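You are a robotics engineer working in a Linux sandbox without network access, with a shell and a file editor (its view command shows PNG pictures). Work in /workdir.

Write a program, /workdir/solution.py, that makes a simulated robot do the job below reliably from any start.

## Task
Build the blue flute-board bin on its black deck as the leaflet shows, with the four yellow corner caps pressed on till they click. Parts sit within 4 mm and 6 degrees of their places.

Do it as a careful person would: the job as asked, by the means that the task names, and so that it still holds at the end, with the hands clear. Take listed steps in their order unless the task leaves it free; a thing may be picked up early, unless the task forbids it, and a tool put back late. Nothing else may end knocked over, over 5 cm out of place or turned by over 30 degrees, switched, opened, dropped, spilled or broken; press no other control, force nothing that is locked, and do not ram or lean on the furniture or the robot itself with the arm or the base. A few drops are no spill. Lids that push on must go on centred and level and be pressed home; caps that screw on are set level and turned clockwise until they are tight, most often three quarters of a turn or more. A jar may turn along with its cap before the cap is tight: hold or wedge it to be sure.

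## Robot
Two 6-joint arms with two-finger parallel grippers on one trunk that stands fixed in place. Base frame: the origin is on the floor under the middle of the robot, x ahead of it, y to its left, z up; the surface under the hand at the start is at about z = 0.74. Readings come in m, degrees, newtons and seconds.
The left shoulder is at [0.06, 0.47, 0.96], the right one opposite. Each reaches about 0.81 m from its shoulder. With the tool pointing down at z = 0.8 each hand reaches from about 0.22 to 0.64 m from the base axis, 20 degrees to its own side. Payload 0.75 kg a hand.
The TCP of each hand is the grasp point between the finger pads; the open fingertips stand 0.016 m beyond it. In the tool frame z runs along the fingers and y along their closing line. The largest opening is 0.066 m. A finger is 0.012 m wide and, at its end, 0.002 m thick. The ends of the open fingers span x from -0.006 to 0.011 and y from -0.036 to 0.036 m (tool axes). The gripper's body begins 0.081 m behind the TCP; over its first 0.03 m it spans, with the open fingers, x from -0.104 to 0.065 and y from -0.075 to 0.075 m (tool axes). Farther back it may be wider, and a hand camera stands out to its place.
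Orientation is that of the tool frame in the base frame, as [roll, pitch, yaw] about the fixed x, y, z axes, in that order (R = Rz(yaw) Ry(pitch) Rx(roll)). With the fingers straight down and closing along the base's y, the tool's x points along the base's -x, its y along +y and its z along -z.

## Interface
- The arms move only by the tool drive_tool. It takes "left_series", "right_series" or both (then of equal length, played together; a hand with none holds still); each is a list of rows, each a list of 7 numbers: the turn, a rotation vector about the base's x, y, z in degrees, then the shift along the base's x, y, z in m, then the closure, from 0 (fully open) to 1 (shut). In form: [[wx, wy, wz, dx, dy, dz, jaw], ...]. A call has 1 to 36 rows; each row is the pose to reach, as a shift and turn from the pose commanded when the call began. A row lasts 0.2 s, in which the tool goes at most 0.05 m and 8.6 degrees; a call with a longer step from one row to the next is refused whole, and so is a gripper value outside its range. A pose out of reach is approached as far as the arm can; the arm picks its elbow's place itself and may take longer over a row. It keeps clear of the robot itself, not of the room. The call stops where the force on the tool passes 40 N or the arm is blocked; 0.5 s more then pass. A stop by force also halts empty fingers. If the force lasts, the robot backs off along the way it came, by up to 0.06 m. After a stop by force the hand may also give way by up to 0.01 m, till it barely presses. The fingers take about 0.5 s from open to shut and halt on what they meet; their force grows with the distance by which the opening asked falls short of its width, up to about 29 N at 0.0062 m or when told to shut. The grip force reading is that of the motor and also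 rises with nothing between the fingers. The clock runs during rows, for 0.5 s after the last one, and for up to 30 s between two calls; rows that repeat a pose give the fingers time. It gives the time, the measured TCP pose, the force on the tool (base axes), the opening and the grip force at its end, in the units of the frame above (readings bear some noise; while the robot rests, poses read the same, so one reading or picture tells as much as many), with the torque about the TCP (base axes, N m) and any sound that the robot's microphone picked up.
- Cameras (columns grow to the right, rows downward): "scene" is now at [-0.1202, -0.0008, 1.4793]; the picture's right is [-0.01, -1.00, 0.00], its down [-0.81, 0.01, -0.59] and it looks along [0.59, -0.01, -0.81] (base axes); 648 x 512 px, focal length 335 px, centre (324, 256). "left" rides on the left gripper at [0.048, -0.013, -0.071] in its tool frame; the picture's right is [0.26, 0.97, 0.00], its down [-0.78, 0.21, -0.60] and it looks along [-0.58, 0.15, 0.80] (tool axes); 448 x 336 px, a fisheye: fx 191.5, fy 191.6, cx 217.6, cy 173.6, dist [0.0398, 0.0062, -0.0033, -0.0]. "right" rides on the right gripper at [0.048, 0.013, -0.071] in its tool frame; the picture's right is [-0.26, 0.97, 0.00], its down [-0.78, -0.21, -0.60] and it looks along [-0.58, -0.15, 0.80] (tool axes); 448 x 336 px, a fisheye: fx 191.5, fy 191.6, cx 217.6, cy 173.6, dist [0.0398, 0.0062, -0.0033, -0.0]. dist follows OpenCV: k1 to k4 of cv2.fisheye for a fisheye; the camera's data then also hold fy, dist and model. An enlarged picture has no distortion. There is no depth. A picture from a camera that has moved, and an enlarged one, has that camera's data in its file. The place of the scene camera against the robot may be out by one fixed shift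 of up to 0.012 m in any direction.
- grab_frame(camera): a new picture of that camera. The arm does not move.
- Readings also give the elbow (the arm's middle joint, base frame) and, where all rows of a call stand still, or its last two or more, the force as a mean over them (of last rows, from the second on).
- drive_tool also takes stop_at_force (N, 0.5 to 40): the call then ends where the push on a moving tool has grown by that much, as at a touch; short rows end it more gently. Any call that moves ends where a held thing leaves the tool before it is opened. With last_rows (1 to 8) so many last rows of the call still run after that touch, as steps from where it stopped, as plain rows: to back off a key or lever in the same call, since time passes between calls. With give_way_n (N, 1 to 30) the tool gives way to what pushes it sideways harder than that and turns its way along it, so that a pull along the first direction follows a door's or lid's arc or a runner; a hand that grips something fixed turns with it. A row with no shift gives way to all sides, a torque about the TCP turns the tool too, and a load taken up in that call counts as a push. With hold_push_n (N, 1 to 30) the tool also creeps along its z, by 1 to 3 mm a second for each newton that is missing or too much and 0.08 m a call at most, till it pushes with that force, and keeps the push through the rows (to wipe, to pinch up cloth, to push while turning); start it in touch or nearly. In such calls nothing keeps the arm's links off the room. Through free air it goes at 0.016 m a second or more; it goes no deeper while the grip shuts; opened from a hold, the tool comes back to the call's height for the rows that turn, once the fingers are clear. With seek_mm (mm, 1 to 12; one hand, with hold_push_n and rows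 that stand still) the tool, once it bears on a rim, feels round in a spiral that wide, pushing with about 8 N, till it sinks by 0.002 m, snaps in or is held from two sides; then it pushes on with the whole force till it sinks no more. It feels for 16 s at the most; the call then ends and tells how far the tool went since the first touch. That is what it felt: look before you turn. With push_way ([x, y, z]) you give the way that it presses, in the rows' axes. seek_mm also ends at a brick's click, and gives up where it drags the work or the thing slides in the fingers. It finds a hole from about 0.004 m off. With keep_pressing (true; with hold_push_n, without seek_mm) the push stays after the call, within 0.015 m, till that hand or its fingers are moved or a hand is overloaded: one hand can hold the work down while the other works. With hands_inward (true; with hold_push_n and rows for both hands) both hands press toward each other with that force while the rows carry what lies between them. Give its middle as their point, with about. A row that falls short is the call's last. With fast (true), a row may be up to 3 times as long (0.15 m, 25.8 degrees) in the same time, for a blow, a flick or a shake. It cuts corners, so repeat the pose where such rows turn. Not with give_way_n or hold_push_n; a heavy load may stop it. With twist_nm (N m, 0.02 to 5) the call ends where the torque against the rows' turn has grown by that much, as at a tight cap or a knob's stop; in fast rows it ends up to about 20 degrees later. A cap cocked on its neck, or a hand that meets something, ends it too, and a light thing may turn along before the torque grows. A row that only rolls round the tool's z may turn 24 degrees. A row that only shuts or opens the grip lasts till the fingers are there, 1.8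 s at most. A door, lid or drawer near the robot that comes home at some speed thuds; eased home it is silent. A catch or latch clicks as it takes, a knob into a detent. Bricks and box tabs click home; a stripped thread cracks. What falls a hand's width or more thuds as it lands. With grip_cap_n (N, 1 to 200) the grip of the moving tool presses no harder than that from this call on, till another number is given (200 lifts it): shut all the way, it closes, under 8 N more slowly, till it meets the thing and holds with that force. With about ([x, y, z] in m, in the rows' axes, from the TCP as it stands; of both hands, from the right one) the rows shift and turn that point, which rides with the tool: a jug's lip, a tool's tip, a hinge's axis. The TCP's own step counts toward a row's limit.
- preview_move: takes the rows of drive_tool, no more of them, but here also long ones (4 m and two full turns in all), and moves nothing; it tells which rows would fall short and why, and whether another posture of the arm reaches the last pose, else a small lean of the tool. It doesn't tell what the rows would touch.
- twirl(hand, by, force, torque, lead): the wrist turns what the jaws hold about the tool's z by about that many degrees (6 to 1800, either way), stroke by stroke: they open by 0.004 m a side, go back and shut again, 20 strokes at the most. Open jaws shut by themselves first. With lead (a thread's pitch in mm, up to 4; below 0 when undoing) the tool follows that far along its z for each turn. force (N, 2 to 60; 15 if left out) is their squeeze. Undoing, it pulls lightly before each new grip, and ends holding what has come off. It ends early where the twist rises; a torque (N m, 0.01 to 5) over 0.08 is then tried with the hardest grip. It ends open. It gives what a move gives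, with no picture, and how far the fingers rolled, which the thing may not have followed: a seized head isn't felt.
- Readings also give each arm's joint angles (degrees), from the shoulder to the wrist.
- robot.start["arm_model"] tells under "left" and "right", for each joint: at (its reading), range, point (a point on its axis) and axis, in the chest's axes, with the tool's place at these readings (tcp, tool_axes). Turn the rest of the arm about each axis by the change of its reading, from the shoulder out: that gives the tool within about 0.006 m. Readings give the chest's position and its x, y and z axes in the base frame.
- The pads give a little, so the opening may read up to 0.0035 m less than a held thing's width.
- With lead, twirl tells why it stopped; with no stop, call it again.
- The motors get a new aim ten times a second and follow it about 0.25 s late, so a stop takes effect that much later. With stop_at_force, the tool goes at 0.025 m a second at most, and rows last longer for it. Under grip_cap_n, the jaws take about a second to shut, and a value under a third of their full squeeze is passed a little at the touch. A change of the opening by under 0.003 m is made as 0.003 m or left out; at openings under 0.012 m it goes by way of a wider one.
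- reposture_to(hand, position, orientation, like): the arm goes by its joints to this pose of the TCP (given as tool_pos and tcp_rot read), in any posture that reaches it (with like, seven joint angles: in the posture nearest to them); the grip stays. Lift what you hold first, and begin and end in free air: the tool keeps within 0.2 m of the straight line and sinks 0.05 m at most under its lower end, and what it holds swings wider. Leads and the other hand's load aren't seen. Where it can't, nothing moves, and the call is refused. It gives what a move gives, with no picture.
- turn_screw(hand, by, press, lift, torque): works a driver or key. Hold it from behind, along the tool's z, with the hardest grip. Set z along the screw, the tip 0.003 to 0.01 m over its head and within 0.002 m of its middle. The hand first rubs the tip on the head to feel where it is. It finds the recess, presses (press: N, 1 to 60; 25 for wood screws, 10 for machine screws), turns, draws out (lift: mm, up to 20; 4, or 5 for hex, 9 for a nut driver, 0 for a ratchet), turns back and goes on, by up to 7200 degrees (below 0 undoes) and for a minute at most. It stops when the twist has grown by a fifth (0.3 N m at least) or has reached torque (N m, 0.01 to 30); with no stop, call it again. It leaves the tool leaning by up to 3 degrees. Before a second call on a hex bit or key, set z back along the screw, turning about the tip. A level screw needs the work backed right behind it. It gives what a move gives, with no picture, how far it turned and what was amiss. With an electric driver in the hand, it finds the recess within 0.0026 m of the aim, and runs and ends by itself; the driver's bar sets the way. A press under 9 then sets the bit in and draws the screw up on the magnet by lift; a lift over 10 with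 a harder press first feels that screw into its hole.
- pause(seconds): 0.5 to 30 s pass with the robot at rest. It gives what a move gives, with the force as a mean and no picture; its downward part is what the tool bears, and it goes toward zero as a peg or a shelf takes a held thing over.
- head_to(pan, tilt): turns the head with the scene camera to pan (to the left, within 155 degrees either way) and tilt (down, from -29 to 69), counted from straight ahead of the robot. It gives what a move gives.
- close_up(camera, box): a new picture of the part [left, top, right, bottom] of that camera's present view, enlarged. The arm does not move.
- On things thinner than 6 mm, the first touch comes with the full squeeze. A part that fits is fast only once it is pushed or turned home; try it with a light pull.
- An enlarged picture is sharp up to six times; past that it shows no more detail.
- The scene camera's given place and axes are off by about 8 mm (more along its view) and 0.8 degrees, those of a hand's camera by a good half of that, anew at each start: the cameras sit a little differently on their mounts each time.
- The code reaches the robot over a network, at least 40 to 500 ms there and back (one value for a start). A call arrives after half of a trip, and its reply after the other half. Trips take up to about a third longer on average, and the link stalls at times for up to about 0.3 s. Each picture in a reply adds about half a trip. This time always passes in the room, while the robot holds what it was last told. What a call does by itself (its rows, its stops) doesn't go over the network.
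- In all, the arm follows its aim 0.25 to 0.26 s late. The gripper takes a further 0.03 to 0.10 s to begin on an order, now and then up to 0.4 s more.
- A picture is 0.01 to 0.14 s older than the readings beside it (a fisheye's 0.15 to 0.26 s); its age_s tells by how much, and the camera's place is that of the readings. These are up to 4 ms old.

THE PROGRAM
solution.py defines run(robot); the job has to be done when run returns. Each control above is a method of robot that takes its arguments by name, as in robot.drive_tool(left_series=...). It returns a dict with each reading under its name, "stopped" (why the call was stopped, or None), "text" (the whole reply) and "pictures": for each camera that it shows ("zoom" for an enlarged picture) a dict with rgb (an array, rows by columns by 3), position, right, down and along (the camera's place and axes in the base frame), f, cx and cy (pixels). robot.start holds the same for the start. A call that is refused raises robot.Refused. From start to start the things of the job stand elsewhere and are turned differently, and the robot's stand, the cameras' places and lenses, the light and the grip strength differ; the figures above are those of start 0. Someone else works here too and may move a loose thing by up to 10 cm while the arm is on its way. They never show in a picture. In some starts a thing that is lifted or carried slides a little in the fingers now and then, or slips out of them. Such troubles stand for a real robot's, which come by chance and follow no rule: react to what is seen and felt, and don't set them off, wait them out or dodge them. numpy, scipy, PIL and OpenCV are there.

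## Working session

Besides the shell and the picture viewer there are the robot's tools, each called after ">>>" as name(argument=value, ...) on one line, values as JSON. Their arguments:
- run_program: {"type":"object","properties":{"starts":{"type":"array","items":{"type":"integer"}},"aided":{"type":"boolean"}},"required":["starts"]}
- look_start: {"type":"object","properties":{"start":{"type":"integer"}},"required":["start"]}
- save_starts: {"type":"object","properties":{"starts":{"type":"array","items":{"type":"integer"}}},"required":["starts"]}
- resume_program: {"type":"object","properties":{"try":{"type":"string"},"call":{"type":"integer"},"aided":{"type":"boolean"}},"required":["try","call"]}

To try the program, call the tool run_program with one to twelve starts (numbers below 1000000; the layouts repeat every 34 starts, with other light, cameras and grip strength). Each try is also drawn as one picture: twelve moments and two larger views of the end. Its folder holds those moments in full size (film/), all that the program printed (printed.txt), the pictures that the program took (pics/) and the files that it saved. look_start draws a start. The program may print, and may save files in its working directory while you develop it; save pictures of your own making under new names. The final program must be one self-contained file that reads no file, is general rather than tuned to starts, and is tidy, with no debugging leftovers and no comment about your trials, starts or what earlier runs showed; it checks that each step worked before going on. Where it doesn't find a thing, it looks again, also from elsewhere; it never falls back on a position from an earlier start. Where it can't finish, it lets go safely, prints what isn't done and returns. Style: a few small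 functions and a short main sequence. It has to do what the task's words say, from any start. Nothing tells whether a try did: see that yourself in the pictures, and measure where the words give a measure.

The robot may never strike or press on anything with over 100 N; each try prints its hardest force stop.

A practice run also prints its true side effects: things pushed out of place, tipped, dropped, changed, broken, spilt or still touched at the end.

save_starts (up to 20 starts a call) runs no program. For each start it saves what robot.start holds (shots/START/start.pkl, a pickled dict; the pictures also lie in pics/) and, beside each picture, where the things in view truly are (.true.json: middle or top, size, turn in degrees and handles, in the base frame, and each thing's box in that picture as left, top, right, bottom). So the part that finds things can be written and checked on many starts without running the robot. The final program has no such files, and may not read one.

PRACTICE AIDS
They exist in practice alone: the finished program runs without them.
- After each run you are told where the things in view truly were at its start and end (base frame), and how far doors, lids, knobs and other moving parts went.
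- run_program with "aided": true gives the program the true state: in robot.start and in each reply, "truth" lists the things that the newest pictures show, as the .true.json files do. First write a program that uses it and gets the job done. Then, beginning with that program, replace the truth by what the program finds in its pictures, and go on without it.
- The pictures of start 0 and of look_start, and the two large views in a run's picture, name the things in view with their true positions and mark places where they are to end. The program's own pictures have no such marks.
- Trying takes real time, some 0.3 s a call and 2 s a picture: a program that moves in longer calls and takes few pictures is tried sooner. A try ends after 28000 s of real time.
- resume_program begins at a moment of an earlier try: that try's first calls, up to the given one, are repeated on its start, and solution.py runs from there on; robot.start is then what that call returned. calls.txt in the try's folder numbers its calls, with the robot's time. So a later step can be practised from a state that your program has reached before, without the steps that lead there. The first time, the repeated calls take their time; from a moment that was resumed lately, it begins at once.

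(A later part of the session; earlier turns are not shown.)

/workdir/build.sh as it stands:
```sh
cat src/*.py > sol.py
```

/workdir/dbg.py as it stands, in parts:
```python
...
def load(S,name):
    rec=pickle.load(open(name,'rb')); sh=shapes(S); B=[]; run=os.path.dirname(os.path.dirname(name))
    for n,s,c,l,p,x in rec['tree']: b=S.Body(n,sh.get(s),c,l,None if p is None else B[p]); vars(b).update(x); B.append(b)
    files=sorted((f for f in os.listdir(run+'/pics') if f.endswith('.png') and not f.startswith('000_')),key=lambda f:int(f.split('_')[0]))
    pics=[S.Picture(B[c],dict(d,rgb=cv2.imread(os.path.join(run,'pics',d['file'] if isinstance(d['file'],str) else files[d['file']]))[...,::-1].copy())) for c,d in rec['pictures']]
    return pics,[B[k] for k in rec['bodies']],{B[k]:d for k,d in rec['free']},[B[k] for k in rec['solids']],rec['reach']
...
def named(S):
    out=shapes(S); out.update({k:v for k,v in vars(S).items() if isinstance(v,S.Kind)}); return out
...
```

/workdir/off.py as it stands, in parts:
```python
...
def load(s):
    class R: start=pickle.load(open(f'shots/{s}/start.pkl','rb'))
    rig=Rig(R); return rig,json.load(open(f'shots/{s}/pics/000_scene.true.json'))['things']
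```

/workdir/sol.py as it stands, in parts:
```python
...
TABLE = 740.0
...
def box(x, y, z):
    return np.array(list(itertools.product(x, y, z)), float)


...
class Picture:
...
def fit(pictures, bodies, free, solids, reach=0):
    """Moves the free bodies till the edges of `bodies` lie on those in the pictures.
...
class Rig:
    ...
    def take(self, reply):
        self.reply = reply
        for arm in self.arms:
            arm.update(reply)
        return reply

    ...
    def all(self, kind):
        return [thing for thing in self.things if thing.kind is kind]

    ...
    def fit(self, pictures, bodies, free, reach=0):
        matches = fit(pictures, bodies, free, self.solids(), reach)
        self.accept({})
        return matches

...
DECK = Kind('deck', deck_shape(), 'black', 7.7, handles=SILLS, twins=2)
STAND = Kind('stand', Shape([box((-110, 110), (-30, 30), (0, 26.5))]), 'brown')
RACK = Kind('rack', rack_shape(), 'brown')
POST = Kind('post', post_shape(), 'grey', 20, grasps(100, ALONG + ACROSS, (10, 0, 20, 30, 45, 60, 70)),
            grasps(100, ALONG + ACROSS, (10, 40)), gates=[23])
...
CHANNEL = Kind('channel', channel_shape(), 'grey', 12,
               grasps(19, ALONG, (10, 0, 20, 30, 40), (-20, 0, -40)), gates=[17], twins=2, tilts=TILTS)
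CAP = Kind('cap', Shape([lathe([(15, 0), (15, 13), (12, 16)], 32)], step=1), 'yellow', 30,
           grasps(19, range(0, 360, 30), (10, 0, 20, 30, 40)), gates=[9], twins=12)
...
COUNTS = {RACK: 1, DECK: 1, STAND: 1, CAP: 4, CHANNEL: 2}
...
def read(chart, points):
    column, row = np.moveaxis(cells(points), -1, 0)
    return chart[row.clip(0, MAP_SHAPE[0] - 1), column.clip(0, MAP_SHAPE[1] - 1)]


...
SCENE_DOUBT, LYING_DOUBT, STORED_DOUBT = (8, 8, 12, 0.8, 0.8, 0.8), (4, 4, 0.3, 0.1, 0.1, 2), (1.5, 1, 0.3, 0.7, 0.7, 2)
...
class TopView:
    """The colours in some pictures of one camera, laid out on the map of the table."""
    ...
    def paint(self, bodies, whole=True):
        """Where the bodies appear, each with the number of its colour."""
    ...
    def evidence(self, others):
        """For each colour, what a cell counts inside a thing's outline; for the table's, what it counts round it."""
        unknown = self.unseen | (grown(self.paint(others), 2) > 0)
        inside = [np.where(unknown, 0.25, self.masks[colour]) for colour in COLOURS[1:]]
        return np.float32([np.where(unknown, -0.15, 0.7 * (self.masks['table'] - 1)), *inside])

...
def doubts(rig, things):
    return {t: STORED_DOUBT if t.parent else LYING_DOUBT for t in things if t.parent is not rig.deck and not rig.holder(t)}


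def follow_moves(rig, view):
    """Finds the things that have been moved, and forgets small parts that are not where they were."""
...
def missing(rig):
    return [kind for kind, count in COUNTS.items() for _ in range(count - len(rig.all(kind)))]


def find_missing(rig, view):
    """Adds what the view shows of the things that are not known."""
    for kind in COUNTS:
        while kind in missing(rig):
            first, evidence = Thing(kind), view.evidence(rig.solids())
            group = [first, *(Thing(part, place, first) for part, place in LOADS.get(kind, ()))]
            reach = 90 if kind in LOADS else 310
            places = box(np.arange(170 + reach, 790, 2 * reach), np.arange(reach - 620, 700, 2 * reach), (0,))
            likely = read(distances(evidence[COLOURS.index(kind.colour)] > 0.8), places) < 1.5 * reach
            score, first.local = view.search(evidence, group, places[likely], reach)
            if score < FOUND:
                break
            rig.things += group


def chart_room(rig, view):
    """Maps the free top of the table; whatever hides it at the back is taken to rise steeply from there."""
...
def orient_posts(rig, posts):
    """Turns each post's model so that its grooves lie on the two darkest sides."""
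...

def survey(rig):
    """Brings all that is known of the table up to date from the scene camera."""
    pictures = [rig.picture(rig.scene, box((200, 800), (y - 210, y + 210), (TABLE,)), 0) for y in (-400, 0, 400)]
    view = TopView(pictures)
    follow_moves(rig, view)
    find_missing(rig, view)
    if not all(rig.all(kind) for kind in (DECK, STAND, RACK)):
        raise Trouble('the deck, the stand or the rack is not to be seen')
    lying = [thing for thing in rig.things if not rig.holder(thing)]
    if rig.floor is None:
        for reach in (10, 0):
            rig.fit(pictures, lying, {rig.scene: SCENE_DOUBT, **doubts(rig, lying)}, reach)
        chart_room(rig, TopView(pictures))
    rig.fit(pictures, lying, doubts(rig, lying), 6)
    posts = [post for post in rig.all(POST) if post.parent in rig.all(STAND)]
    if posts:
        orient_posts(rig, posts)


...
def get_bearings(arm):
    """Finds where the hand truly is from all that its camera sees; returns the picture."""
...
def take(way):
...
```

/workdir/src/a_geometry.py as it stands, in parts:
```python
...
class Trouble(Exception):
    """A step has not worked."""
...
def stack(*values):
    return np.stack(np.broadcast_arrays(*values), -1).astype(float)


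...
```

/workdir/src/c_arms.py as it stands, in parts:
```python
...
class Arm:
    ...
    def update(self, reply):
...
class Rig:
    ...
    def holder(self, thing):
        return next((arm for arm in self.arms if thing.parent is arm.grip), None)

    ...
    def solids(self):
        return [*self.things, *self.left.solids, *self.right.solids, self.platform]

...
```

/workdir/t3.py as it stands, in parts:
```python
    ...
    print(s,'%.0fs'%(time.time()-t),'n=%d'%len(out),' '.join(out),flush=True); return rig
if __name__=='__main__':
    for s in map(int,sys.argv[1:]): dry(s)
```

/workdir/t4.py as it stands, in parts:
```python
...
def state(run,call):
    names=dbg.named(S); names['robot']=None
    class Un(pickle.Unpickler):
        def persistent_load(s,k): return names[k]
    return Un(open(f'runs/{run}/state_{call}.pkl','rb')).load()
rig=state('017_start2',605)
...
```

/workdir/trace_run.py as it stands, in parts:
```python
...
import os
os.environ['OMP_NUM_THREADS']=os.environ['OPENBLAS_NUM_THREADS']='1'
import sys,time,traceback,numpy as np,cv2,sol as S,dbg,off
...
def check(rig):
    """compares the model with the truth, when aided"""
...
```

>>> run_program(starts=[0,1,3,5,6,8,9,16,17,18,19,12], aided=true)

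```text
start 0: the program ran to its end; ended at 70 s after 38 calls; force stops 0; side effects: none; picture: runs/018_start0/film.png
truly, at the start (base frame, m): bin deck middle [0.354, 0.103, 0.754], turned -59.0 degrees; grooved corner post middle [0.603, -0.093, 0.806], turned -101.0 degrees; grooved corner post middle [0.593, -0.147, 0.806], turned -11.0 degrees; grooved corner post middle [0.583, -0.201, 0.806], turned -101.0 degrees; grooved corner post middle [0.573, -0.255, 0.806], turned -11.0 degrees; long bin wall middle [0.559, 0.383, 0.791], turned -104.0 degrees; edge channel middle [0.494, -0.187, 0.748], turned -90.0 degrees; long bin wall middle [0.608, 0.371, 0.791], turned -104.0 degrees; edge channel middle [0.367, -0.362, 0.748], turned 153.0 degrees; short bin wall middle [0.414, 0.421, 0.793], turned -104.0 degrees; short bin wall middle [0.462, 0.408, 0.793], turned -104.0 degrees; short bin wall middle [0.511, 0.396, 0.793], turned -104.0 degrees; corner cap middle [0.568, 0.051, 0.748], turned -56.0 degrees; corner cap middle [0.309, -0.13, 0.748], turned 13.0 degrees; corner cap middle [0.365, -0.272, 0.748], turned -27.0 degrees; corner cap middle [0.23, -0.082, 0.748], turned 13.0 degrees
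truly, at the end (base frame, m): bin deck middle [0.354, 0.103, 0.754], turned -59.0 degrees; grooved corner post middle [0.603, -0.093, 0.806], turned -101.0 degrees; grooved corner post middle [0.593, -0.147, 0.806], turned -11.0 degrees; grooved corner post middle [0.583, -0.201, 0.806], turned -101.0 degrees; grooved corner post middle [0.573, -0.255, 0.806], turned -11.0 degrees; long bin wall middle [0.559, 0.383, 0.791], turned -104.0 degrees; edge channel middle [0.494, -0.187, 0.748], turned -90.0 degrees; long bin wall middle [0.608, 0.371, 0.791], turned -104.0 degrees; edge channel middle [0.367, -0.362, 0.748], turned 153.0 degrees; short bin wall middle [0.414, 0.421, 0.793], turned -104.0 degrees; short bin wall middle [0.462, 0.408, 0.793], turned -104.0 degrees; short bin wall middle [0.511, 0.396, 0.793], turned -104.0 degrees; corner cap middle [0.568, 0.051, 0.748], turned -56.0 degrees; corner cap middle [0.309, -0.13, 0.748], turned 13.0 degrees; corner cap middle [0.365, -0.272, 0.748], turned -27.0 degrees; corner cap middle [0.23, -0.082, 0.748], turned 13.0 degrees

start 1: the program ran to its end; ended at 67 s after 36 calls; force stops 0; side effects: none; picture: runs/018_start1/film.png
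truly, at the start (base frame, m): bin deck middle [0.426, 0.118, 0.754], turned -37.0 degrees; grooved corner post middle [0.437, -0.184, 0.806], turned -107.0 degrees; grooved corner post middle [0.421, -0.236, 0.806], turned -17.0 degrees; grooved corner post middle [0.406, -0.289, 0.806], turned -107.0 degrees; grooved corner post middle [0.39, -0.342, 0.806], turned -17.0 degrees; long bin wall middle [0.389, 0.394, 0.791], turned -71.0 degrees; edge channel middle [0.301, -0.326, 0.748], turned 86.0 degrees; long bin wall middle [0.436, 0.411, 0.791], turned -71.0 degrees; edge channel middle [0.437, -0.442, 0.748], turned -162.0 degrees; short bin wall middle [0.248, 0.344, 0.793], turned -71.0 degrees; short bin wall middle [0.295, 0.361, 0.793], turned -71.0 degrees; short bin wall middle [0.342, 0.377, 0.793], turned -71.0 degrees; corner cap middle [0.245, 0.177, 0.748], turned -55.0 degrees; corner cap middle [0.209, -0.139, 0.748], turned -96.0 degrees; corner cap middle [0.313, -0.164, 0.748], turned 68.0 degrees; corner cap middle [0.53, -0.125, 0.748], turned -136.0 degrees
truly, at the end (base frame, m): bin deck middle [0.426, 0.118, 0.754], turned -37.0 degrees; grooved corner post middle [0.437, -0.184, 0.806], turned -107.0 degrees; grooved corner post middle [0.421, -0.236, 0.806], turned -17.0 degrees; grooved corner post middle [0.406, -0.289, 0.806], turned -107.0 degrees; grooved corner post middle [0.39, -0.342, 0.806], turned -17.0 degrees; long bin wall middle [0.389, 0.394, 0.791], turned -71.0 degrees; edge channel middle [0.301, -0.326, 0.748], turned 86.0 degrees; long bin wall middle [0.436, 0.411, 0.791], turned -71.0 degrees; edge channel middle [0.437, -0.442, 0.748], turned -162.0 degrees; short bin wall middle [0.248, 0.344, 0.793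], turned -71.0 degrees; short bin wall middle [0.295, 0.361, 0.793], turned -71.0 degrees; short bin wall middle [0.342, 0.377, 0.793], turned -71.0 degrees; corner cap middle [0.245, 0.177, 0.748], turned -55.0 degrees; corner cap middle [0.209, -0.139, 0.748], turned -96.0 degrees; corner cap middle [0.313, -0.164, 0.748], turned 68.0 degrees; corner cap middle [0.53, -0.125, 0.748], turned -136.0 degrees

start 3: the program ran to its end; ended at 70 s after 36 calls; force stops 0; side effects: none; picture: runs/018_start3/film.png
truly, at the start (base frame, m): bin deck middle [0.461, 0.038, 0.754], turned -4.0 degrees; grooved corner post middle [0.59, -0.194, 0.806], turned -89.0 degrees; grooved corner post middle [0.591, -0.249, 0.806], turned 1.0 degrees; grooved corner post middle [0.593, -0.304, 0.806], turned -89.0 degrees; grooved corner post middle [0.594, -0.359, 0.806], turned 1.0 degrees; long bin wall middle [0.479, 0.308, 0.791], turned -100.0 degrees; edge channel middle [0.491, -0.316, 0.748], turned 84.0 degrees; long bin wall middle [0.528, 0.299, 0.791], turned -100.0 degrees; edge channel middle [0.555, -0.488, 0.748], turned -29.0 degrees; short bin wall middle [0.331, 0.334, 0.793], turned -100.0 degrees; short bin wall middle [0.381, 0.325, 0.793], turned -100.0 degrees; short bin wall middle [0.43, 0.317, 0.793], turned -100.0 degrees; corner cap middle [0.255, 0.087, 0.748], turned -88.0 degrees; corner cap middle [0.262, -0.043, 0.748], turned 177.0 degrees; corner cap middle [0.383, -0.186, 0.748], turned 84.0 degrees; corner cap middle [0.512, -0.101, 0.748], turned -179.0 degrees
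truly, at the end (base frame, m): bin deck middle [0.461, 0.038, 0.754], turned -4.0 degrees; grooved corner post middle [0.59, -0.194, 0.806], turned -89.0 degrees; grooved corner post middle [0.591, -0.249, 0.806], turned 1.0 degrees; grooved corner post middle [0.593, -0.304, 0.806], turned -89.0 degrees; grooved corner post middle [0.594, -0.359, 0.806], turned 1.0 degrees; long bin wall middle [0.479, 0.308, 0.791], turned -100.0 degrees; edge channel middle [0.491, -0.316, 0.748], turned 84.0 degrees; long bin wall middle [0.528, 0.299, 0.791], turned -100.0 degrees; edge channel middle [0.555, -0.488, 0.748], turned -29.0 degrees; short bin wall middle [0.331, 0.334, 0.793], turned -100.0 degrees; short bin wall middle [0.381, 0.325, 0.793], turned -100.0 degrees; short bin wall middle [0.43, 0.317, 0.793], turned -100.0 degrees; corner cap middle [0.255, 0.087, 0.748], turned -88.0 degrees; corner cap middle [0.262, -0.043, 0.748], turned 177.0 degrees; corner cap middle [0.383, -0.186, 0.748], turned 84.0 degrees; corner cap middle [0.512, -0.101, 0.748], turned -179.0 degrees

start 5: the program ran to its end; ended at 68 s after 36 calls; force stops 0; side effects: none; picture: runs/018_start5/film.png
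truly, at the start (base frame, m): bin deck middle [0.436, 0.137, 0.754], turned -9.0 degrees; grooved corner post middle [0.677, -0.114, 0.806], turned -96.0 degrees; grooved corner post middle [0.672, -0.169, 0.806], turned -6.0 degrees; grooved corner post middle [0.666, -0.224, 0.806], turned -96.0 degrees; grooved corner post middle [0.66, -0.278, 0.806], turned -6.0 degrees; long bin wall middle [0.653, 0.391, 0.791], turned -81.0 degrees; edge channel middle [0.51, -0.147, 0.748], turned -92.0 degrees; long bin wall middle [0.702, 0.399, 0.791], turned -81.0 degrees; edge channel middle [0.368, -0.151, 0.748], turned 65.0 degrees; short bin wall middle [0.504, 0.369, 0.793], turned -81.0 degrees; short bin wall middle [0.554, 0.376, 0.793], turned -81.0 degrees; short bin wall middle [0.603, 0.384, 0.793], turned -81.0 degrees; corner cap middle [0.454, -0.032, 0.748], turned -44.0 degrees; corner cap middle [0.46, -0.15, 0.748], turned -8.0 degrees; corner cap middle [0.45, -0.365, 0.748], turned -80.0 degrees; corner cap middle [0.644, 0.13, 0.748], turned 80.0 degrees
truly, at the end (base frame, m): bin deck middle [0.436, 0.137, 0.754], turned -9.0 degrees; grooved corner post middle [0.677, -0.114, 0.806], turned -96.0 degrees; grooved corner post middle [0.672, -0.169, 0.806], turned -6.0 degrees; grooved corner post middle [0.666, -0.224, 0.806], turned -96.0 degrees; grooved corner post middle [0.66, -0.278, 0.806], turned -6.0 degrees; long bin wall middle [0.653, 0.391, 0.791], turned -81.0 degrees; edge channel middle [0.51, -0.147, 0.748], turned -92.0 degrees; long bin wall middle [0.702, 0.399, 0.791], turned -81.0 degrees; edge channel middle [0.368, -0.151, 0.748], turned 65.0 degrees; short bin wall middle [0.504, 0.369, 0.793], turned -81.0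 degrees; short bin wall middle [0.554, 0.376, 0.793], turned -81.0 degrees; short bin wall middle [0.603, 0.384, 0.793], turned -81.0 degrees; corner cap middle [0.454, -0.032, 0.748], turned -44.0 degrees; corner cap middle [0.46, -0.15, 0.748], turned -8.0 degrees; corner cap middle [0.45, -0.365, 0.748], turned -80.0 degrees; corner cap middle [0.644, 0.13, 0.748], turned 80.0 degrees

start 6: the program ran to its end; ended at 70 s after 38 calls; force stops 0; side effects: none; picture: runs/018_start6/film.png
truly, at the start (base frame, m): bin deck middle [0.294, 0.158, 0.754], turned 83.0 degrees; grooved corner post middle [0.406, -0.144, 0.806], turned -74.0 degrees; grooved corner post middle [0.421, -0.197, 0.806], turned 16.0 degrees; grooved corner post middle [0.436, -0.25, 0.806], turned -74.0 degrees; grooved corner post middle [0.451, -0.303, 0.806], turned 16.0 degrees; long bin wall middle [0.368, 0.424, 0.791], turned -93.0 degrees; edge channel middle [0.244, -0.141, 0.748], turned -84.0 degrees; long bin wall middle [0.418, 0.421, 0.791], turned -93.0 degrees; edge channel middle [0.285, -0.016, 0.748], turned -2.0 degrees; short bin wall middle [0.218, 0.432, 0.793], turned -93.0 degrees; short bin wall middle [0.268, 0.429, 0.793], turned -93.0 degrees; short bin wall middle [0.318, 0.426, 0.793], turned -93.0 degrees; corner cap middle [0.305, -0.152, 0.748], turned 8.0 degrees; corner cap middle [0.546, -0.16, 0.748], turned 39.0 degrees; corner cap middle [0.212, -0.315, 0.748], turned 16.0 degrees; corner cap middle [0.304, -0.063, 0.748], turned -169.0 degrees
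truly, at the end (base frame, m): bin deck middle [0.294, 0.158, 0.754], turned 83.0 degrees; grooved corner post middle [0.406, -0.144, 0.806], turned -74.0 degrees; grooved corner post middle [0.421, -0.197, 0.806], turned 16.0 degrees; grooved corner post middle [0.436, -0.25, 0.806], turned -74.0 degrees; grooved corner post middle [0.451, -0.303, 0.806], turned 16.0 degrees; long bin wall middle [0.368, 0.424, 0.791], turned -93.0 degrees; edge channel middle [0.244, -0.141, 0.748], turned -84.0 degrees; long bin wall middle [0.418, 0.421, 0.791], turned -93.0 degrees; edge channel middle [0.285, -0.016, 0.748], turned -2.0 degrees; short bin wall middle [0.218, 0.432, 0.793], turned -93.0 degrees; short bin wall middle [0.268, 0.429, 0.793], turned -93.0 degrees; short bin wall middle [0.318, 0.426, 0.793], turned -93.0 degrees; corner cap middle [0.305, -0.152, 0.748], turned 8.0 degrees; corner cap middle [0.546, -0.16, 0.748], turned 39.0 degrees; corner cap middle [0.212, -0.315, 0.748], turned 16.0 degrees; corner cap middle [0.304, -0.063, 0.748], turned -169.0 degrees

start 8: the program ran to its end; ended at 71 s after 36 calls; force stops 0; side effects: none; picture: runs/018_start8/film.png
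truly, at the start (base frame, m): bin deck middle [0.365, 0.175, 0.754], turned 169.0 degrees; grooved corner post middle [0.47, -0.171, 0.806], turned -118.0 degrees; grooved corner post middle [0.443, -0.219, 0.806], turned -28.0 degrees; grooved corner post middle [0.417, -0.268, 0.806], turned -118.0 degrees; grooved corner post middle [0.391, -0.316, 0.806], turned -28.0 degrees; long bin wall middle [0.5, 0.397, 0.791], turned -102.0 degrees; edge channel middle [0.262, -0.231, 0.748], turned -90.0 degrees; long bin wall middle [0.549, 0.387, 0.791], turned -102.0 degrees; edge channel middle [0.5, -0.101, 0.748], turned -174.0 degrees; short bin wall middle [0.353, 0.429, 0.793], turned -102.0 degrees; short bin wall middle [0.402, 0.418, 0.793], turned -102.0 degrees; short bin wall middle [0.451, 0.408, 0.793], turned -102.0 degrees; corner cap middle [0.725, -0.267, 0.748], turned -138.0 degrees; corner cap middle [0.407, 0.016, 0.748], turned 164.0 degrees; corner cap middle [0.633, -0.127, 0.748], turned 83.0 degrees; corner cap middle [0.489, 0.019, 0.748], turned -162.0 degrees
truly, at the end (base frame, m): bin deck middle [0.365, 0.175, 0.754], turned 169.0 degrees; grooved corner post middle [0.47, -0.171, 0.806], turned -118.0 degrees; grooved corner post middle [0.443, -0.219, 0.806], turned -28.0 degrees; grooved corner post middle [0.417, -0.268, 0.806], turned -118.0 degrees; grooved corner post middle [0.391, -0.316, 0.806], turned -28.0 degrees; long bin wall middle [0.5, 0.397, 0.791], turned -102.0 degrees; edge channel middle [0.262, -0.231, 0.748], turned -90.0 degrees; long bin wall middle [0.549, 0.387, 0.791], turned -102.0 degrees; edge channel middle [0.5, -0.101, 0.748], turned -174.0 degrees; short bin wall middle [0.353, 0.429,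 0.793], turned -102.0 degrees; short bin wall middle [0.402, 0.418, 0.793], turned -102.0 degrees; short bin wall middle [0.451, 0.408, 0.793], turned -102.0 degrees; corner cap middle [0.725, -0.267, 0.748], turned -138.0 degrees; corner cap middle [0.407, 0.016, 0.748], turned 164.0 degrees; corner cap middle [0.633, -0.127, 0.748], turned 83.0 degrees; corner cap middle [0.489, 0.019, 0.748], turned -162.0 degrees

start 9: the program ran to its end; ended at 70 s after 36 calls; force stops 0; side effects: none; picture: runs/018_start9/film.png
truly, at the start (base frame, m): bin deck middle [0.564, -0.007, 0.754], turned -110.0 degrees; grooved corner post middle [0.557, -0.202, 0.806], turned -117.0 degrees; grooved corner post middle [0.532, -0.251, 0.806], turned -27.0 degrees; grooved corner post middle [0.507, -0.3, 0.806], turned -117.0 degrees; grooved corner post middle [0.483, -0.349, 0.806], turned -27.0 degrees; long bin wall middle [0.444, 0.323, 0.791], turned -96.0 degrees; edge channel middle [0.335, -0.32, 0.748], turned -83.0 degrees; long bin wall middle [0.494, 0.318, 0.791], turned -96.0 degrees; edge channel middle [0.405, -0.203, 0.748], turned -98.0 degrees; short bin wall middle [0.295, 0.34, 0.793], turned -96.0 degrees; short bin wall middle [0.344, 0.334, 0.793], turned -96.0 degrees; short bin wall middle [0.394, 0.329, 0.793], turned -96.0 degrees; corner cap middle [0.309, -0.196, 0.748], turned 69.0 degrees; corner cap middle [0.702, -0.181, 0.748], turned -144.0 degrees; corner cap middle [0.391, -0.017, 0.748], turned 92.0 degrees; corner cap middle [0.708, -0.291, 0.748], turned 144.0 degrees
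truly, at the end (base frame, m): bin deck middle [0.564, -0.007, 0.754], turned -110.0 degrees; grooved corner post middle [0.557, -0.202, 0.806], turned -117.0 degrees; grooved corner post middle [0.532, -0.251, 0.806], turned -27.0 degrees; grooved corner post middle [0.507, -0.3, 0.806], turned -117.0 degrees; grooved corner post middle [0.483, -0.349, 0.806], turned -27.0 degrees; long bin wall middle [0.444, 0.323, 0.791], turned -96.0 degrees; edge channel middle [0.335, -0.32, 0.748], turned -83.0 degrees; long bin wall middle [0.494, 0.318, 0.791], turned -96.0 degrees; edge channel middle [0.405, -0.203, 0.748], turned -98.0 degrees; short bin wall middle [0.295, 0.34, 0.793], turned -96.0 degrees; short bin wall middle [0.344, 0.334, 0.793], turned -96.0 degrees; short bin wall middle [0.394, 0.329, 0.793], turned -96.0 degrees; corner cap middle [0.309, -0.196, 0.748], turned 69.0 degrees; corner cap middle [0.702, -0.181, 0.748], turned -144.0 degrees; corner cap middle [0.391, -0.017, 0.748], turned 92.0 degrees; corner cap middle [0.708, -0.291, 0.748], turned 144.0 degrees

start 16: the program ran to its end; ended at 75 s after 37 calls; force stops 0; side effects: none; picture: runs/018_start16/film.png
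truly, at the start (base frame, m): bin deck middle [0.504, 0.162, 0.754], turned -91.0 degrees; grooved corner post middle [0.541, -0.087, 0.806], turned -92.0 degrees; grooved corner post middle [0.539, -0.142, 0.806], turned -2.0 degrees; grooved corner post middle [0.537, -0.197, 0.806], turned -92.0 degrees; grooved corner post middle [0.535, -0.252, 0.806], turned -2.0 degrees; long bin wall middle [0.5, 0.481, 0.791], turned -80.0 degrees; edge channel middle [0.369, -0.176, 0.748], turned -92.0 degrees; long bin wall middle [0.549, 0.489, 0.791], turned -80.0 degrees; edge channel middle [0.343, 0.099, 0.748], turned 125.0 degrees; short bin wall middle [0.352, 0.456, 0.793], turned -80.0 degrees; short bin wall middle [0.402, 0.464, 0.793], turned -80.0 degrees; short bin wall middle [0.451, 0.472, 0.793], turned -80.0 degrees; corner cap middle [0.495, -0.004, 0.748], turned -54.0 degrees; corner cap middle [0.412, -0.048, 0.748], turned 98.0 degrees; corner cap middle [0.653, 0.163, 0.748], turned 77.0 degrees; corner cap middle [0.613, -0.19, 0.748], turned -5.0 degrees
truly, at the end (base frame, m): bin deck middle [0.504, 0.162, 0.754], turned -91.0 degrees; grooved corner post middle [0.541, -0.087, 0.806], turned -92.0 degrees; grooved corner post middle [0.539, -0.142, 0.806], turned -2.0 degrees; grooved corner post middle [0.537, -0.197, 0.806], turned -92.0 degrees; grooved corner post middle [0.535, -0.252, 0.806], turned -2.0 degrees; long bin wall middle [0.5, 0.481, 0.791], turned -80.0 degrees; edge channel middle [0.369, -0.176, 0.748], turned -92.0 degrees; long bin wall middle [0.549, 0.489, 0.791], turned -80.0 degrees; edge channel middle [0.343, 0.099, 0.748], turned 125.0 degrees; short bin wall middle [0.352, 0.456, 0.793], turned -80.0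 degrees; short bin wall middle [0.402, 0.464, 0.793], turned -80.0 degrees; short bin wall middle [0.451, 0.472, 0.793], turned -80.0 degrees; corner cap middle [0.495, -0.004, 0.748], turned -54.0 degrees; corner cap middle [0.412, -0.048, 0.748], turned 98.0 degrees; corner cap middle [0.653, 0.163, 0.748], turned 77.0 degrees; corner cap middle [0.613, -0.19, 0.748], turned -5.0 degrees

start 17: the program ran to its end; ended at 73 s after 45 calls; force stops 0; side effects: none; picture: runs/018_start17/film.png
truly, at the start (base frame, m): bin deck middle [0.43, 0.222, 0.754], turned -179.0 degrees; grooved corner post middle [0.494, 0.042, 0.806], turned -101.0 degrees; grooved corner post middle [0.484, -0.012, 0.806], turned -11.0 degrees; grooved corner post middle [0.474, -0.066, 0.806], turned -101.0 degrees; grooved corner post middle [0.463, -0.12, 0.806], turned -11.0 degrees; long bin wall middle [0.5, 0.444, 0.791], turned -94.0 degrees; edge channel middle [0.605, -0.088, 0.748], turned -82.0 degrees; long bin wall middle [0.549, 0.44, 0.791], turned -94.0 degrees; edge channel middle [0.312, 0.002, 0.748], turned -161.0 degrees; short bin wall middle [0.35, 0.455, 0.793], turned -94.0 degrees; short bin wall middle [0.4, 0.451, 0.793], turned -94.0 degrees; short bin wall middle [0.45, 0.448, 0.793], turned -94.0 degrees; corner cap middle [0.283, 0.087, 0.748], turned -158.0 degrees; corner cap middle [0.626, 0.12, 0.748], turned 37.0 degrees; corner cap middle [0.379, -0.283, 0.748], turned 153.0 degrees; corner cap middle [0.233, -0.116, 0.748], turned 154.0 degrees
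truly, at the end (base frame, m): bin deck middle [0.43, 0.222, 0.754], turned -179.0 degrees; grooved corner post middle [0.494, 0.042, 0.806], turned -101.0 degrees; grooved corner post middle [0.484, -0.012, 0.806], turned -11.0 degrees; grooved corner post middle [0.474, -0.066, 0.806], turned -101.0 degrees; grooved corner post middle [0.463, -0.12, 0.806], turned -11.0 degrees; long bin wall middle [0.5, 0.444, 0.791], turned -94.0 degrees; edge channel middle [0.605, -0.088, 0.748], turned -82.0 degrees; long bin wall middle [0.549, 0.44, 0.791], turned -94.0 degrees; edge channel middle [0.312, 0.002, 0.748], turned -161.0 degrees; short bin wall middle [0.35, 0.455, 0.793], turned -94.0 degrees; short bin wall middle [0.4, 0.451, 0.793], turned -94.0 degrees; short bin wall middle [0.45, 0.448, 0.793], turned -94.0 degrees; corner cap middle [0.283, 0.087, 0.748], turned -158.0 degrees; corner cap middle [0.626, 0.12, 0.748], turned 37.0 degrees; corner cap middle [0.379, -0.283, 0.748], turned 153.0 degrees; corner cap middle [0.233, -0.116, 0.748], turned 154.0 degrees

start 18: the program ran to its end; ended at 74 s after 36 calls; force stops 0; side effects: none; picture: runs/018_start18/film.png
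truly, at the start (base frame, m): bin deck middle [0.523, 0.089, 0.754], turned -22.0 degrees; grooved corner post middle [0.557, -0.078, 0.806], turned -88.0 degrees; grooved corner post middle [0.558, -0.133, 0.806], turned 2.0 degrees; grooved corner post middle [0.56, -0.188, 0.806], turned -88.0 degrees; grooved corner post middle [0.562, -0.243, 0.806], turned 2.0 degrees; long bin wall middle [0.516, 0.368, 0.791], turned -74.0 degrees; edge channel middle [0.351, -0.25, 0.748], turned 66.0 degrees; long bin wall middle [0.565, 0.382, 0.791], turned -74.0 degrees; edge channel middle [0.435, -0.33, 0.748], turned 85.0 degrees; short bin wall middle [0.372, 0.327, 0.793], turned -74.0 degrees; short bin wall middle [0.42, 0.341, 0.793], turned -74.0 degrees; short bin wall middle [0.468, 0.355, 0.793], turned -74.0 degrees; corner cap middle [0.471, -0.11, 0.748], turned 105.0 degrees; corner cap middle [0.478, -0.164, 0.748], turned -9.0 degrees; corner cap middle [0.658, -0.166, 0.748], turned -176.0 degrees; corner cap middle [0.54, -0.343, 0.748], turned 88.0 degrees
truly, at the end (base frame, m): bin deck middle [0.523, 0.089, 0.754], turned -22.0 degrees; grooved corner post middle [0.557, -0.078, 0.806], turned -88.0 degrees; grooved corner post middle [0.558, -0.133, 0.806], turned 2.0 degrees; grooved corner post middle [0.56, -0.188, 0.806], turned -88.0 degrees; grooved corner post middle [0.562, -0.243, 0.806], turned 2.0 degrees; long bin wall middle [0.516, 0.368, 0.791], turned -74.0 degrees; edge channel middle [0.351, -0.25, 0.748], turned 66.0 degrees; long bin wall middle [0.565, 0.382, 0.791], turned -74.0 degrees; edge channel middle [0.435, -0.33, 0.748], turned 85.0 degrees; short bin wall middle [0.372, 0.327, 0.793], turned -74.0 degrees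; short bin wall middle [0.42, 0.341, 0.793], turned -74.0 degrees; short bin wall middle [0.468, 0.355, 0.793], turned -74.0 degrees; corner cap middle [0.471, -0.11, 0.748], turned 105.0 degrees; corner cap middle [0.478, -0.164, 0.748], turned -9.0 degrees; corner cap middle [0.658, -0.166, 0.748], turned -176.0 degrees; corner cap middle [0.54, -0.343, 0.748], turned 88.0 degrees

start 19: the program ran to its end; ended at 68 s after 36 calls; force stops 0; side effects: none; picture: runs/018_start19/film.png
truly, at the start (base frame, m): bin deck middle [0.477, 0.144, 0.754], turned 7.0 degrees; grooved corner post middle [0.562, -0.047, 0.806], turned -60.0 degrees; grooved corner post middle [0.589, -0.095, 0.806], turned 30.0 degrees; grooved corner post middle [0.617, -0.142, 0.806], turned -60.0 degrees; grooved corner post middle [0.645, -0.19, 0.806], turned 30.0 degrees; long bin wall middle [0.604, 0.415, 0.791], turned -84.0 degrees; edge channel middle [0.329, -0.2, 0.748], turned 101.0 degrees; long bin wall middle [0.654, 0.42, 0.791], turned -84.0 degrees; edge channel middle [0.482, -0.249, 0.748], turned 99.0 degrees; short bin wall middle [0.455, 0.399, 0.793], turned -84.0 degrees; short bin wall middle [0.504, 0.404, 0.793], turned -84.0 degrees; short bin wall middle [0.554, 0.41, 0.793], turned -84.0 degrees; corner cap middle [0.408, -0.102, 0.748], turned 101.0 degrees; corner cap middle [0.639, 0.17, 0.748], turned -62.0 degrees; corner cap middle [0.483, -0.112, 0.748], turned -59.0 degrees; corner cap middle [0.71, -0.358, 0.748], turned -39.0 degrees
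truly, at the end (base frame, m): bin deck middle [0.477, 0.144, 0.754], turned 7.0 degrees; grooved corner post middle [0.562, -0.047, 0.806], turned -60.0 degrees; grooved corner post middle [0.589, -0.095, 0.806], turned 30.0 degrees; grooved corner post middle [0.617, -0.142, 0.806], turned -60.0 degrees; grooved corner post middle [0.645, -0.19, 0.806], turned 30.0 degrees; long bin wall middle [0.604, 0.415, 0.791], turned -84.0 degrees; edge channel middle [0.329, -0.2, 0.748], turned 101.0 degrees; long bin wall middle [0.654, 0.42, 0.791], turned -84.0 degrees; edge channel middle [0.482, -0.249, 0.748], turned 99.0 degrees; short bin wall middle [0.455, 0.399, 0.793], turned -84.0 degrees; short bin wall middle [0.504, 0.404, 0.793], turned -84.0 degrees; short bin wall middle [0.554, 0.41, 0.793], turned -84.0 degrees; corner cap middle [0.408, -0.102, 0.748], turned 101.0 degrees; corner cap middle [0.639, 0.17, 0.748], turned -62.0 degrees; corner cap middle [0.483, -0.112, 0.748], turned -59.0 degrees; corner cap middle [0.71, -0.358, 0.748], turned -39.0 degrees

start 12: the program ran to its end; ended at 69 s after 37 calls; force stops 0; side effects: none; picture: runs/018_start12/film.png
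truly, at the start (base frame, m): bin deck middle [0.554, 0.081, 0.754], turned 177.0 degrees; grooved corner post middle [0.642, -0.092, 0.806], turned -74.0 degrees; grooved corner post middle [0.657, -0.145, 0.806], turned 16.0 degrees; grooved corner post middle [0.672, -0.198, 0.806], turned -74.0 degrees; grooved corner post middle [0.687, -0.251, 0.806], turned 16.0 degrees; long bin wall middle [0.496, 0.319, 0.791], turned -93.0 degrees; edge channel middle [0.412, -0.233, 0.748], turned -101.0 degrees; long bin wall middle [0.546, 0.317, 0.791], turned -93.0 degrees; edge channel middle [0.394, -0.092, 0.748], turned 6.0 degrees; short bin wall middle [0.347, 0.326, 0.793], turned -93.0 degrees; short bin wall middle [0.396, 0.324, 0.793], turned -93.0 degrees; short bin wall middle [0.446, 0.322, 0.793], turned -93.0 degrees; corner cap middle [0.327, -0.037, 0.748], turned -105.0 degrees; corner cap middle [0.39, 0.115, 0.748], turned -139.0 degrees; corner cap middle [0.397, 0.045, 0.748], turned -25.0 degrees; corner cap middle [0.515, -0.344, 0.748], turned 91.0 degrees
truly, at the end (base frame, m): bin deck middle [0.554, 0.081, 0.754], turned 177.0 degrees; grooved corner post middle [0.642, -0.092, 0.806], turned -74.0 degrees; grooved corner post middle [0.657, -0.145, 0.806], turned 16.0 degrees; grooved corner post middle [0.672, -0.198, 0.806], turned -74.0 degrees; grooved corner post middle [0.687, -0.251, 0.806], turned 16.0 degrees; long bin wall middle [0.496, 0.319, 0.791], turned -93.0 degrees; edge channel middle [0.412, -0.233, 0.748], turned -101.0 degrees; long bin wall middle [0.546, 0.317, 0.791], turned -93.0 degrees; edge channel middle [0.394, -0.092, 0.748], turned 6.0 degrees; short bin wall middle [0.347, 0.326, 0.793], turned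 -93.0 degrees; short bin wall middle [0.396, 0.324, 0.793], turned -93.0 degrees; short bin wall middle [0.446, 0.322, 0.793], turned -93.0 degrees; corner cap middle [0.327, -0.037, 0.748], turned -105.0 degrees; corner cap middle [0.39, 0.115, 0.748], turned -139.0 degrees; corner cap middle [0.397, 0.045, 0.748], turned -25.0 degrees; corner cap middle [0.515, -0.344, 0.748], turned 91.0 degrees
```

```bash
cd /workdir; cat > t5.py <<'E'
"""replays the recorded surveys"""
import os
os.environ['OMP_NUM_THREADS']=os.environ['OPENBLAS_NUM_THREADS']='1'
import dbg,sol as S,numpy as np,cv2,pickle,time,glob,json,sys,trace_run as TR
from sol import *
ALL=[0,1,3,5,6,8,9,12,16,17,18,19]
def state(run,call='*'):
    names=dbg.named(S); names['robot']=None
    class Un(pickle.Unpickler):
        def persistent_load(s,k): return names[k]
    return Un(open(glob.glob(f'runs/{run}/state_{call}.pkl')[0],'rb')).load()
def replay(s,hands=True):
    rig=state(f'018_start{s}'); rec=pickle.load(open(f'runs/018_start{s}/survey.pkl','rb'))
    class R: truth=json.load(open(f'shots/{s}/pics/000_scene.true.json'))['things']
    rig.robot=R; cams={'scene':rig.scene,'left':rig.left.camera,'right':rig.right.camera}; shown=[]
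    def picture(camera,*a):
        name,data,reply=rec.pop(0); assert name==camera.name; shown.append(Picture(cams[name],data)); return shown[-1]
    rig.picture=picture; parked=rec[0][2]; survey(rig); first=[k.name for k in missing(rig)]
    while rec and hands and missing(rig):
        name,_,reply=rec[0]; rig.take(reply); arm=getattr(rig,name); seek_from_hand(arm) if hasattr(S,'seek_from_hand') else find_missing(rig,TopView([get_bearings(arm)]))
    rig.take(parked); rig.shown=shown
    return rig,first
if __name__=='__main__':
    TR.log=lambda *a:print('   ',*a)
    g0=S.groove_darkness; D=[]
    def g(*a): D.append(g0(*a)); return D[-1]
    S.groove_darkness=g
    s0=TopView.search; SC=[]
    def se(self,ev,group,*a): r=s0(self,ev,group,*a); SC.append('%s%.2f'%(group[0].name[:2],r[0])); return r
    TopView.search=se
    for s in list(map(int,sys.argv[1:])) or ALL:
        t=time.time(); SC.clear(); rig,first=replay(s); d=np.array(D[-16:]).reshape(4,4); p=np.sort(d+np.roll(d,-1,1),1)
        print(s,'%.0fs'%(time.time()-t),first,'margins',(p[:,3]-p[:,2]).round(2),' '.join(SC)); TR.check(rig)
E
python t5.py
```

```text
0 13s [] margins [0.07 0.07 0.07 0.08] ra0.75 de0.94 st0.75 ca0.84 ca0.82 ca0.81 ca0.57 ch0.87 ch0.78
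      DIFFERS ['channel(494,-187,-90) e[-126.0, -175.0, 0.0] a63 tilt0']
1 13s ['cap'] margins [0.07 0.07 0.07 0.07] ra0.78 de0.93 st0.82 ca0.84 ca0.80 ca0.82 ca0.27 ch0.81 ch0.81 ca0.59
3 12s [] margins [0.07 0.06 0.07 0.06] ra0.76 de0.93 st0.81 ca0.86 ca0.85 ca0.81 ca0.80 ch0.78 ch0.83
      DIFFERS ['channel(555,-488,-29) e[5.0, -3.0, -0.0] a0 tilt0']
5 14s [] margins [0.07 0.07 0.06 0.06] ra0.69 de0.94 st0.81 ca0.86 ca0.80 ca0.83 ca0.82 ch0.83 ch0.78
6 13s ['cap'] margins [0.06 0.07 0.07 0.07] ra0.65 de0.86 st0.81 ca0.86 ca0.81 ca0.81 ca0.23 ch0.86 ch0.78 ca0.74
8 12s [] margins [0.07 0.07 0.07 0.07] ra0.75 de0.94 st0.83 ca0.83 ca0.82 ca0.81 ca0.83 ch0.85 ch0.83
9 14s [] margins [0.07 0.07 0.07 0.07] ra0.74 de0.91 st0.83 ca0.83 ca0.81 ca0.83 ca0.80 ch0.86 ch0.80
12 14s [] margins [0.07 0.07 0.07 0.07] ra0.76 de0.90 st0.78 ca0.83 ca0.81 ca0.80 ca0.82 ch0.84 ch0.81
16 14s [] margins [0.07 0.07 0.07 0.06] ra0.78 de0.91 st0.75 ca0.78 ca0.79 ca0.79 ca0.63 ch0.83 ch0.83
      DIFFERS ['channel(369,-176,-92) e[0.0, 4.0, -0.0] a0 tilt0']
17 13s [] margins [0.06 0.07 0.07 0.07] ra0.78 de0.92 st0.79 ca0.85 ca0.87 ca0.82 ca0.61 ch0.89 ch0.78
      DIFFERS ['channel(605,-88,-82) e[-293.0, 90.0, 0.0] a-79 tilt0']
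18 17s ['cap'] margins [0.06 0.06 0.07 0.07] ra0.60 de0.79 st0.67 ca0.88 ca0.87 ca0.87 ca0.35 ch0.84 ch0.86 ca0.23 ca0.00 ca0.41
      DIFFERS ['channel(351,-250,66) e[-3.0, -8.0, 0.0] a-0 tilt0', 'channel(435,-330,85) e[0.0, -11.0, 0.0] a1 tilt0']
19 14s [] margins [0.06 0.06 0.07 0.06] ra0.77 de0.90 st0.78 ca0.83 ca0.78 ca0.82 ca0.81 ch0.80 ch0.79
      DIFFERS ['channel(482,-249,99) e[-1.0, 8.0, 0.0] a-0 tilt0']
```

```bash
cd /workdir; cat > t6.py <<'E'
from t5 import *
pal=np.uint8([[200,170,110],[0,0,0],[180,180,180],[0,0,255],[255,255,0],[100,50,0]]); rows=[]
for s in map(int,sys.argv[1:]):
    rig,_=replay(s); view=TopView(rig.shown[:3]); m=np.stack([view.masks[c] for c in COLOURS]); seen=pal[m.argmax(0)]*m.max(0)[...,None]+np.array([255,0,255])*(1-m.max(0))[...,None]
    lab=view.paint(rig.solids()); edge=cv2.morphologyEx(lab,cv2.MORPH_GRADIENT,np.ones((2,2)))>0; seen[edge]=(255,0,0)
    seen[cv2.morphologyEx(np.uint8(rig.floor),cv2.MORPH_GRADIENT,np.ones((2,2)))>0]=(0,255,0)
    rows.append(np.uint8(seen.transpose(1,0,2)[::-1,::-1][60:440,50:690]))
cv2.imwrite('v/m.png',np.vstack([np.hstack(rows[k:k+2]) for k in range(0,len(rows),2)])[...,::-1])
E
python t6.py 0 17 18 19
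```

```text
(no output)
```

View /workdir/v/m.png

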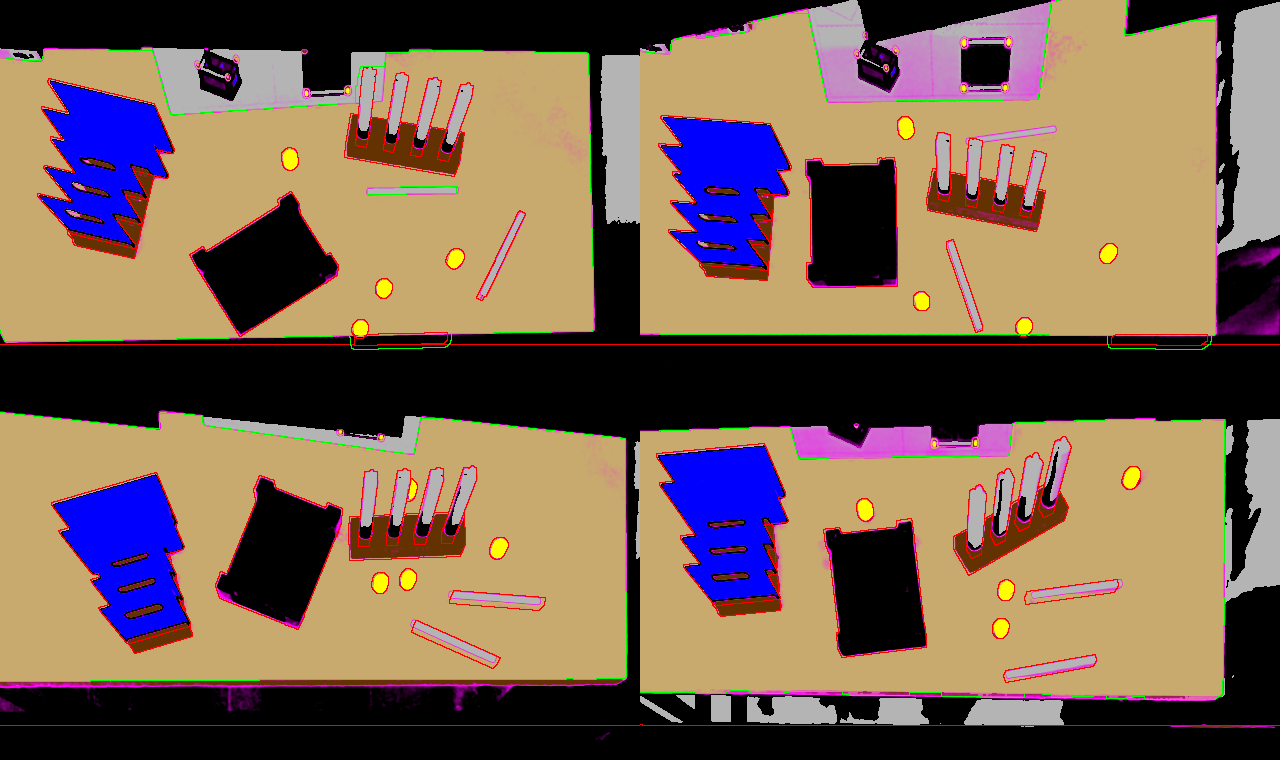

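```bash
cd /workdir; cat > ed.py <<'E'
def sub(f,a,b,n=1):
    f=f if '.' in f else [p for p in __import__('glob').glob('src/%s_*.py'%f)][0]
    s=open(f).read(); assert a in s,(f,a); open(f,'w').write(s.replace(a,b,n))
def cut(f,a,b,new):
    """replaces from the text a up to (not including) the text b; b None is the end"""
    f=f if '.' in f else [p for p in __import__('glob').glob('src/%s_*.py'%f)][0]
    s=open(f).read(); i=s.index(a); j=len(s) if b is None else s.index(b,i); open(f,'w').write(s[:i]+new+s[j:])
E
python - <<'E'
from ed import *
sub('c','*self.right.solids, self.platform]','*self.right.solids]')
sub('f','0.7 * (self.masks','1.3 * (self.masks')
sub('f','''def find_missing(rig, view):
    """Adds what the view shows of the things that are not known."""
    for kind in COUNTS:''','''def find_missing(rig, view, kinds=COUNTS):
    """Adds what the view shows of the things that are not known."""
    for kind in kinds:''')
cut('f','def survey',None,'''def place_scene_camera(rig, pictures):
    """Corrects the scene camera's pose by the large things, whose sizes are known, and maps the table."""
    find_missing(rig, TopView(pictures), (RACK, DECK, STAND))
    if len(rig.things) < 12:
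        raise Trouble('the deck, the stand or the rack is not to be seen')
    for reach in (10, 0):
        rig.fit(pictures, rig.things, {rig.scene: SCENE_DOUBT, **doubts(rig, rig.things)}, reach)
    view = TopView(pictures)
    find_missing(rig, view)
    chart_room(rig, view)


def survey(rig):
    """Brings all that is known of the table up to date from the scene camera."""
    pictures = [rig.picture(rig.scene, box((200, 800), (y - 210, y + 210), (TABLE,)), 0) for y in (-400, 0, 400)]
    if rig.floor is None:
        place_scene_camera(rig, pictures)
    view = TopView(pictures)
    follow_moves(rig, view)
    find_missing(rig, view)
    lying = [thing for thing in rig.things if not rig.holder(thing)]
    rig.fit(pictures, lying, doubts(rig, lying), 6)
    posts = [post for post in rig.all(POST) if post.parent in rig.all(STAND)]
    if posts:
        orient_posts(rig, posts)
''')
sub('t5.py',"; TR.check(rig)","""; TR.check(rig)
        SC.clear(); c=dict(COUNTS); COUNTS[CAP]+=1; COUNTS[CHANNEL]+=1; find_missing(rig,TopView(rig.shown[:3])); COUNTS.update(c); print('      false',SC)""")
sub('t5.py',"SC.append('%s%.2f'%(group[0].name[:2],r[0]))","SC.extend(['%s%.2f'%(group[0].name[:2],r[0])]*int(a[-1]!=130))")
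E
sh build.sh; python t5.py 0 1 3 5 6 8 > v/a.txt & python t5.py 9 12 16 17 18 19 > v/b.txt; wait; cat v/a.txt v/b.txt | sed 's/margins [^]]*]//'
```

```text
0 14s []  ra0.69 de0.92 st0.66 ca0.83 ca0.80 ca0.81 ca0.42 ch0.82 ch0.77
      false ['ca0.23', 'ch0.60']
1 13s ['cap']  ra0.70 de0.92 st0.80 ca0.83 ca0.79 ca0.79 ca0.23 ch0.76 ch0.73 ca0.23 ca0.54
      false ['ca0.23', 'ch0.26']
3 13s []  ra0.71 de0.91 st0.78 ca0.85 ca0.82 ca0.80 ca0.79 ch0.78 ch0.70
      false ['ca0.23', 'ch0.36']
5 13s []  ra0.60 de0.91 st0.78 ca0.85 ca0.81 ca0.82 ca0.82 ch0.79 ch0.76
      false ['ca0.23', 'ch0.24']
9 14s []  ra0.68 de0.89 st0.81 ca0.83 ca0.80 ca0.80 ca0.76 ch0.78 ch0.68
      false ['ca0.21', 'ch0.18']
12 14s []  ra0.74 de0.90 st0.75 ca0.84 ca0.83 ca0.81 ca0.82 ch0.77 ch0.80
      false ['ca0.23', 'ch0.28']
16 15s []  ra0.76 de0.91 st0.71 ca0.83 ca0.81 ca0.82 ca0.67 ch0.79 ch0.78
      false ['ca0.23', 'ch0.28']
17 13s []  ra0.75 de0.92 st0.77 ca0.85 ca0.85 ca0.84 ca0.48 ch0.83 ch0.61
      false ['ca0.23', 'ch0.30']Traceback (most recent call last):
  File "/workdir/t5.py", line 32, in <module>
    t=time.time(); SC.clear(); rig,first=replay(s); d=np.array(D[-16:]).reshape(4,4); p=np.sort(d+np.roll(d,-1,1),1)
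                                         ~~~~~~^^^
  File "/workdir/t5.py", line 18, in replay
    rig.picture=picture; parked=rec[0][2]; survey(rig); first=[k.name for k in missing(rig)]
                                           ~~~~~~^^^^^
  File "/workdir/sol.py", line 868, in survey
    place_scene_camera(rig, pictures)
    ~~~~~~~~~~~~~~~~~~^^^^^^^^^^^^^^^
  File "/workdir/sol.py", line 856, in place_scene_camera
    raise Trouble('the deck, the stand or the rack is not to be seen')
sol.Trouble: the deck, the stand or the rack is not to be seen
Traceback (most recent call last):
  File "/workdir/t5.py", line 32, in <module>
    t=time.time(); SC.clear(); rig,first=replay(s); d=np.array(D[-16:]).reshape(4,4); p=np.sort(d+np.roll(d,-1,1),1)
                                         ~~~~~~^^^
  File "/workdir/t5.py", line 18, in replay
    rig.picture=picture; parked=rec[0][2]; survey(rig); first=[k.name for k in missing(rig)]
                                           ~~~~~~^^^^^
  File "/workdir/sol.py", line 868, in survey
    place_scene_camera(rig, pictures)
    ~~~~~~~~~~~~~~~~~~^^^^^^^^^^^^^^^
  File "/workdir/sol.py", line 856, in place_scene_camera
    raise Trouble('the deck, the stand or the rack is not to be seen')
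sol.Trouble: the deck, the stand or the rack is not to be seen
```

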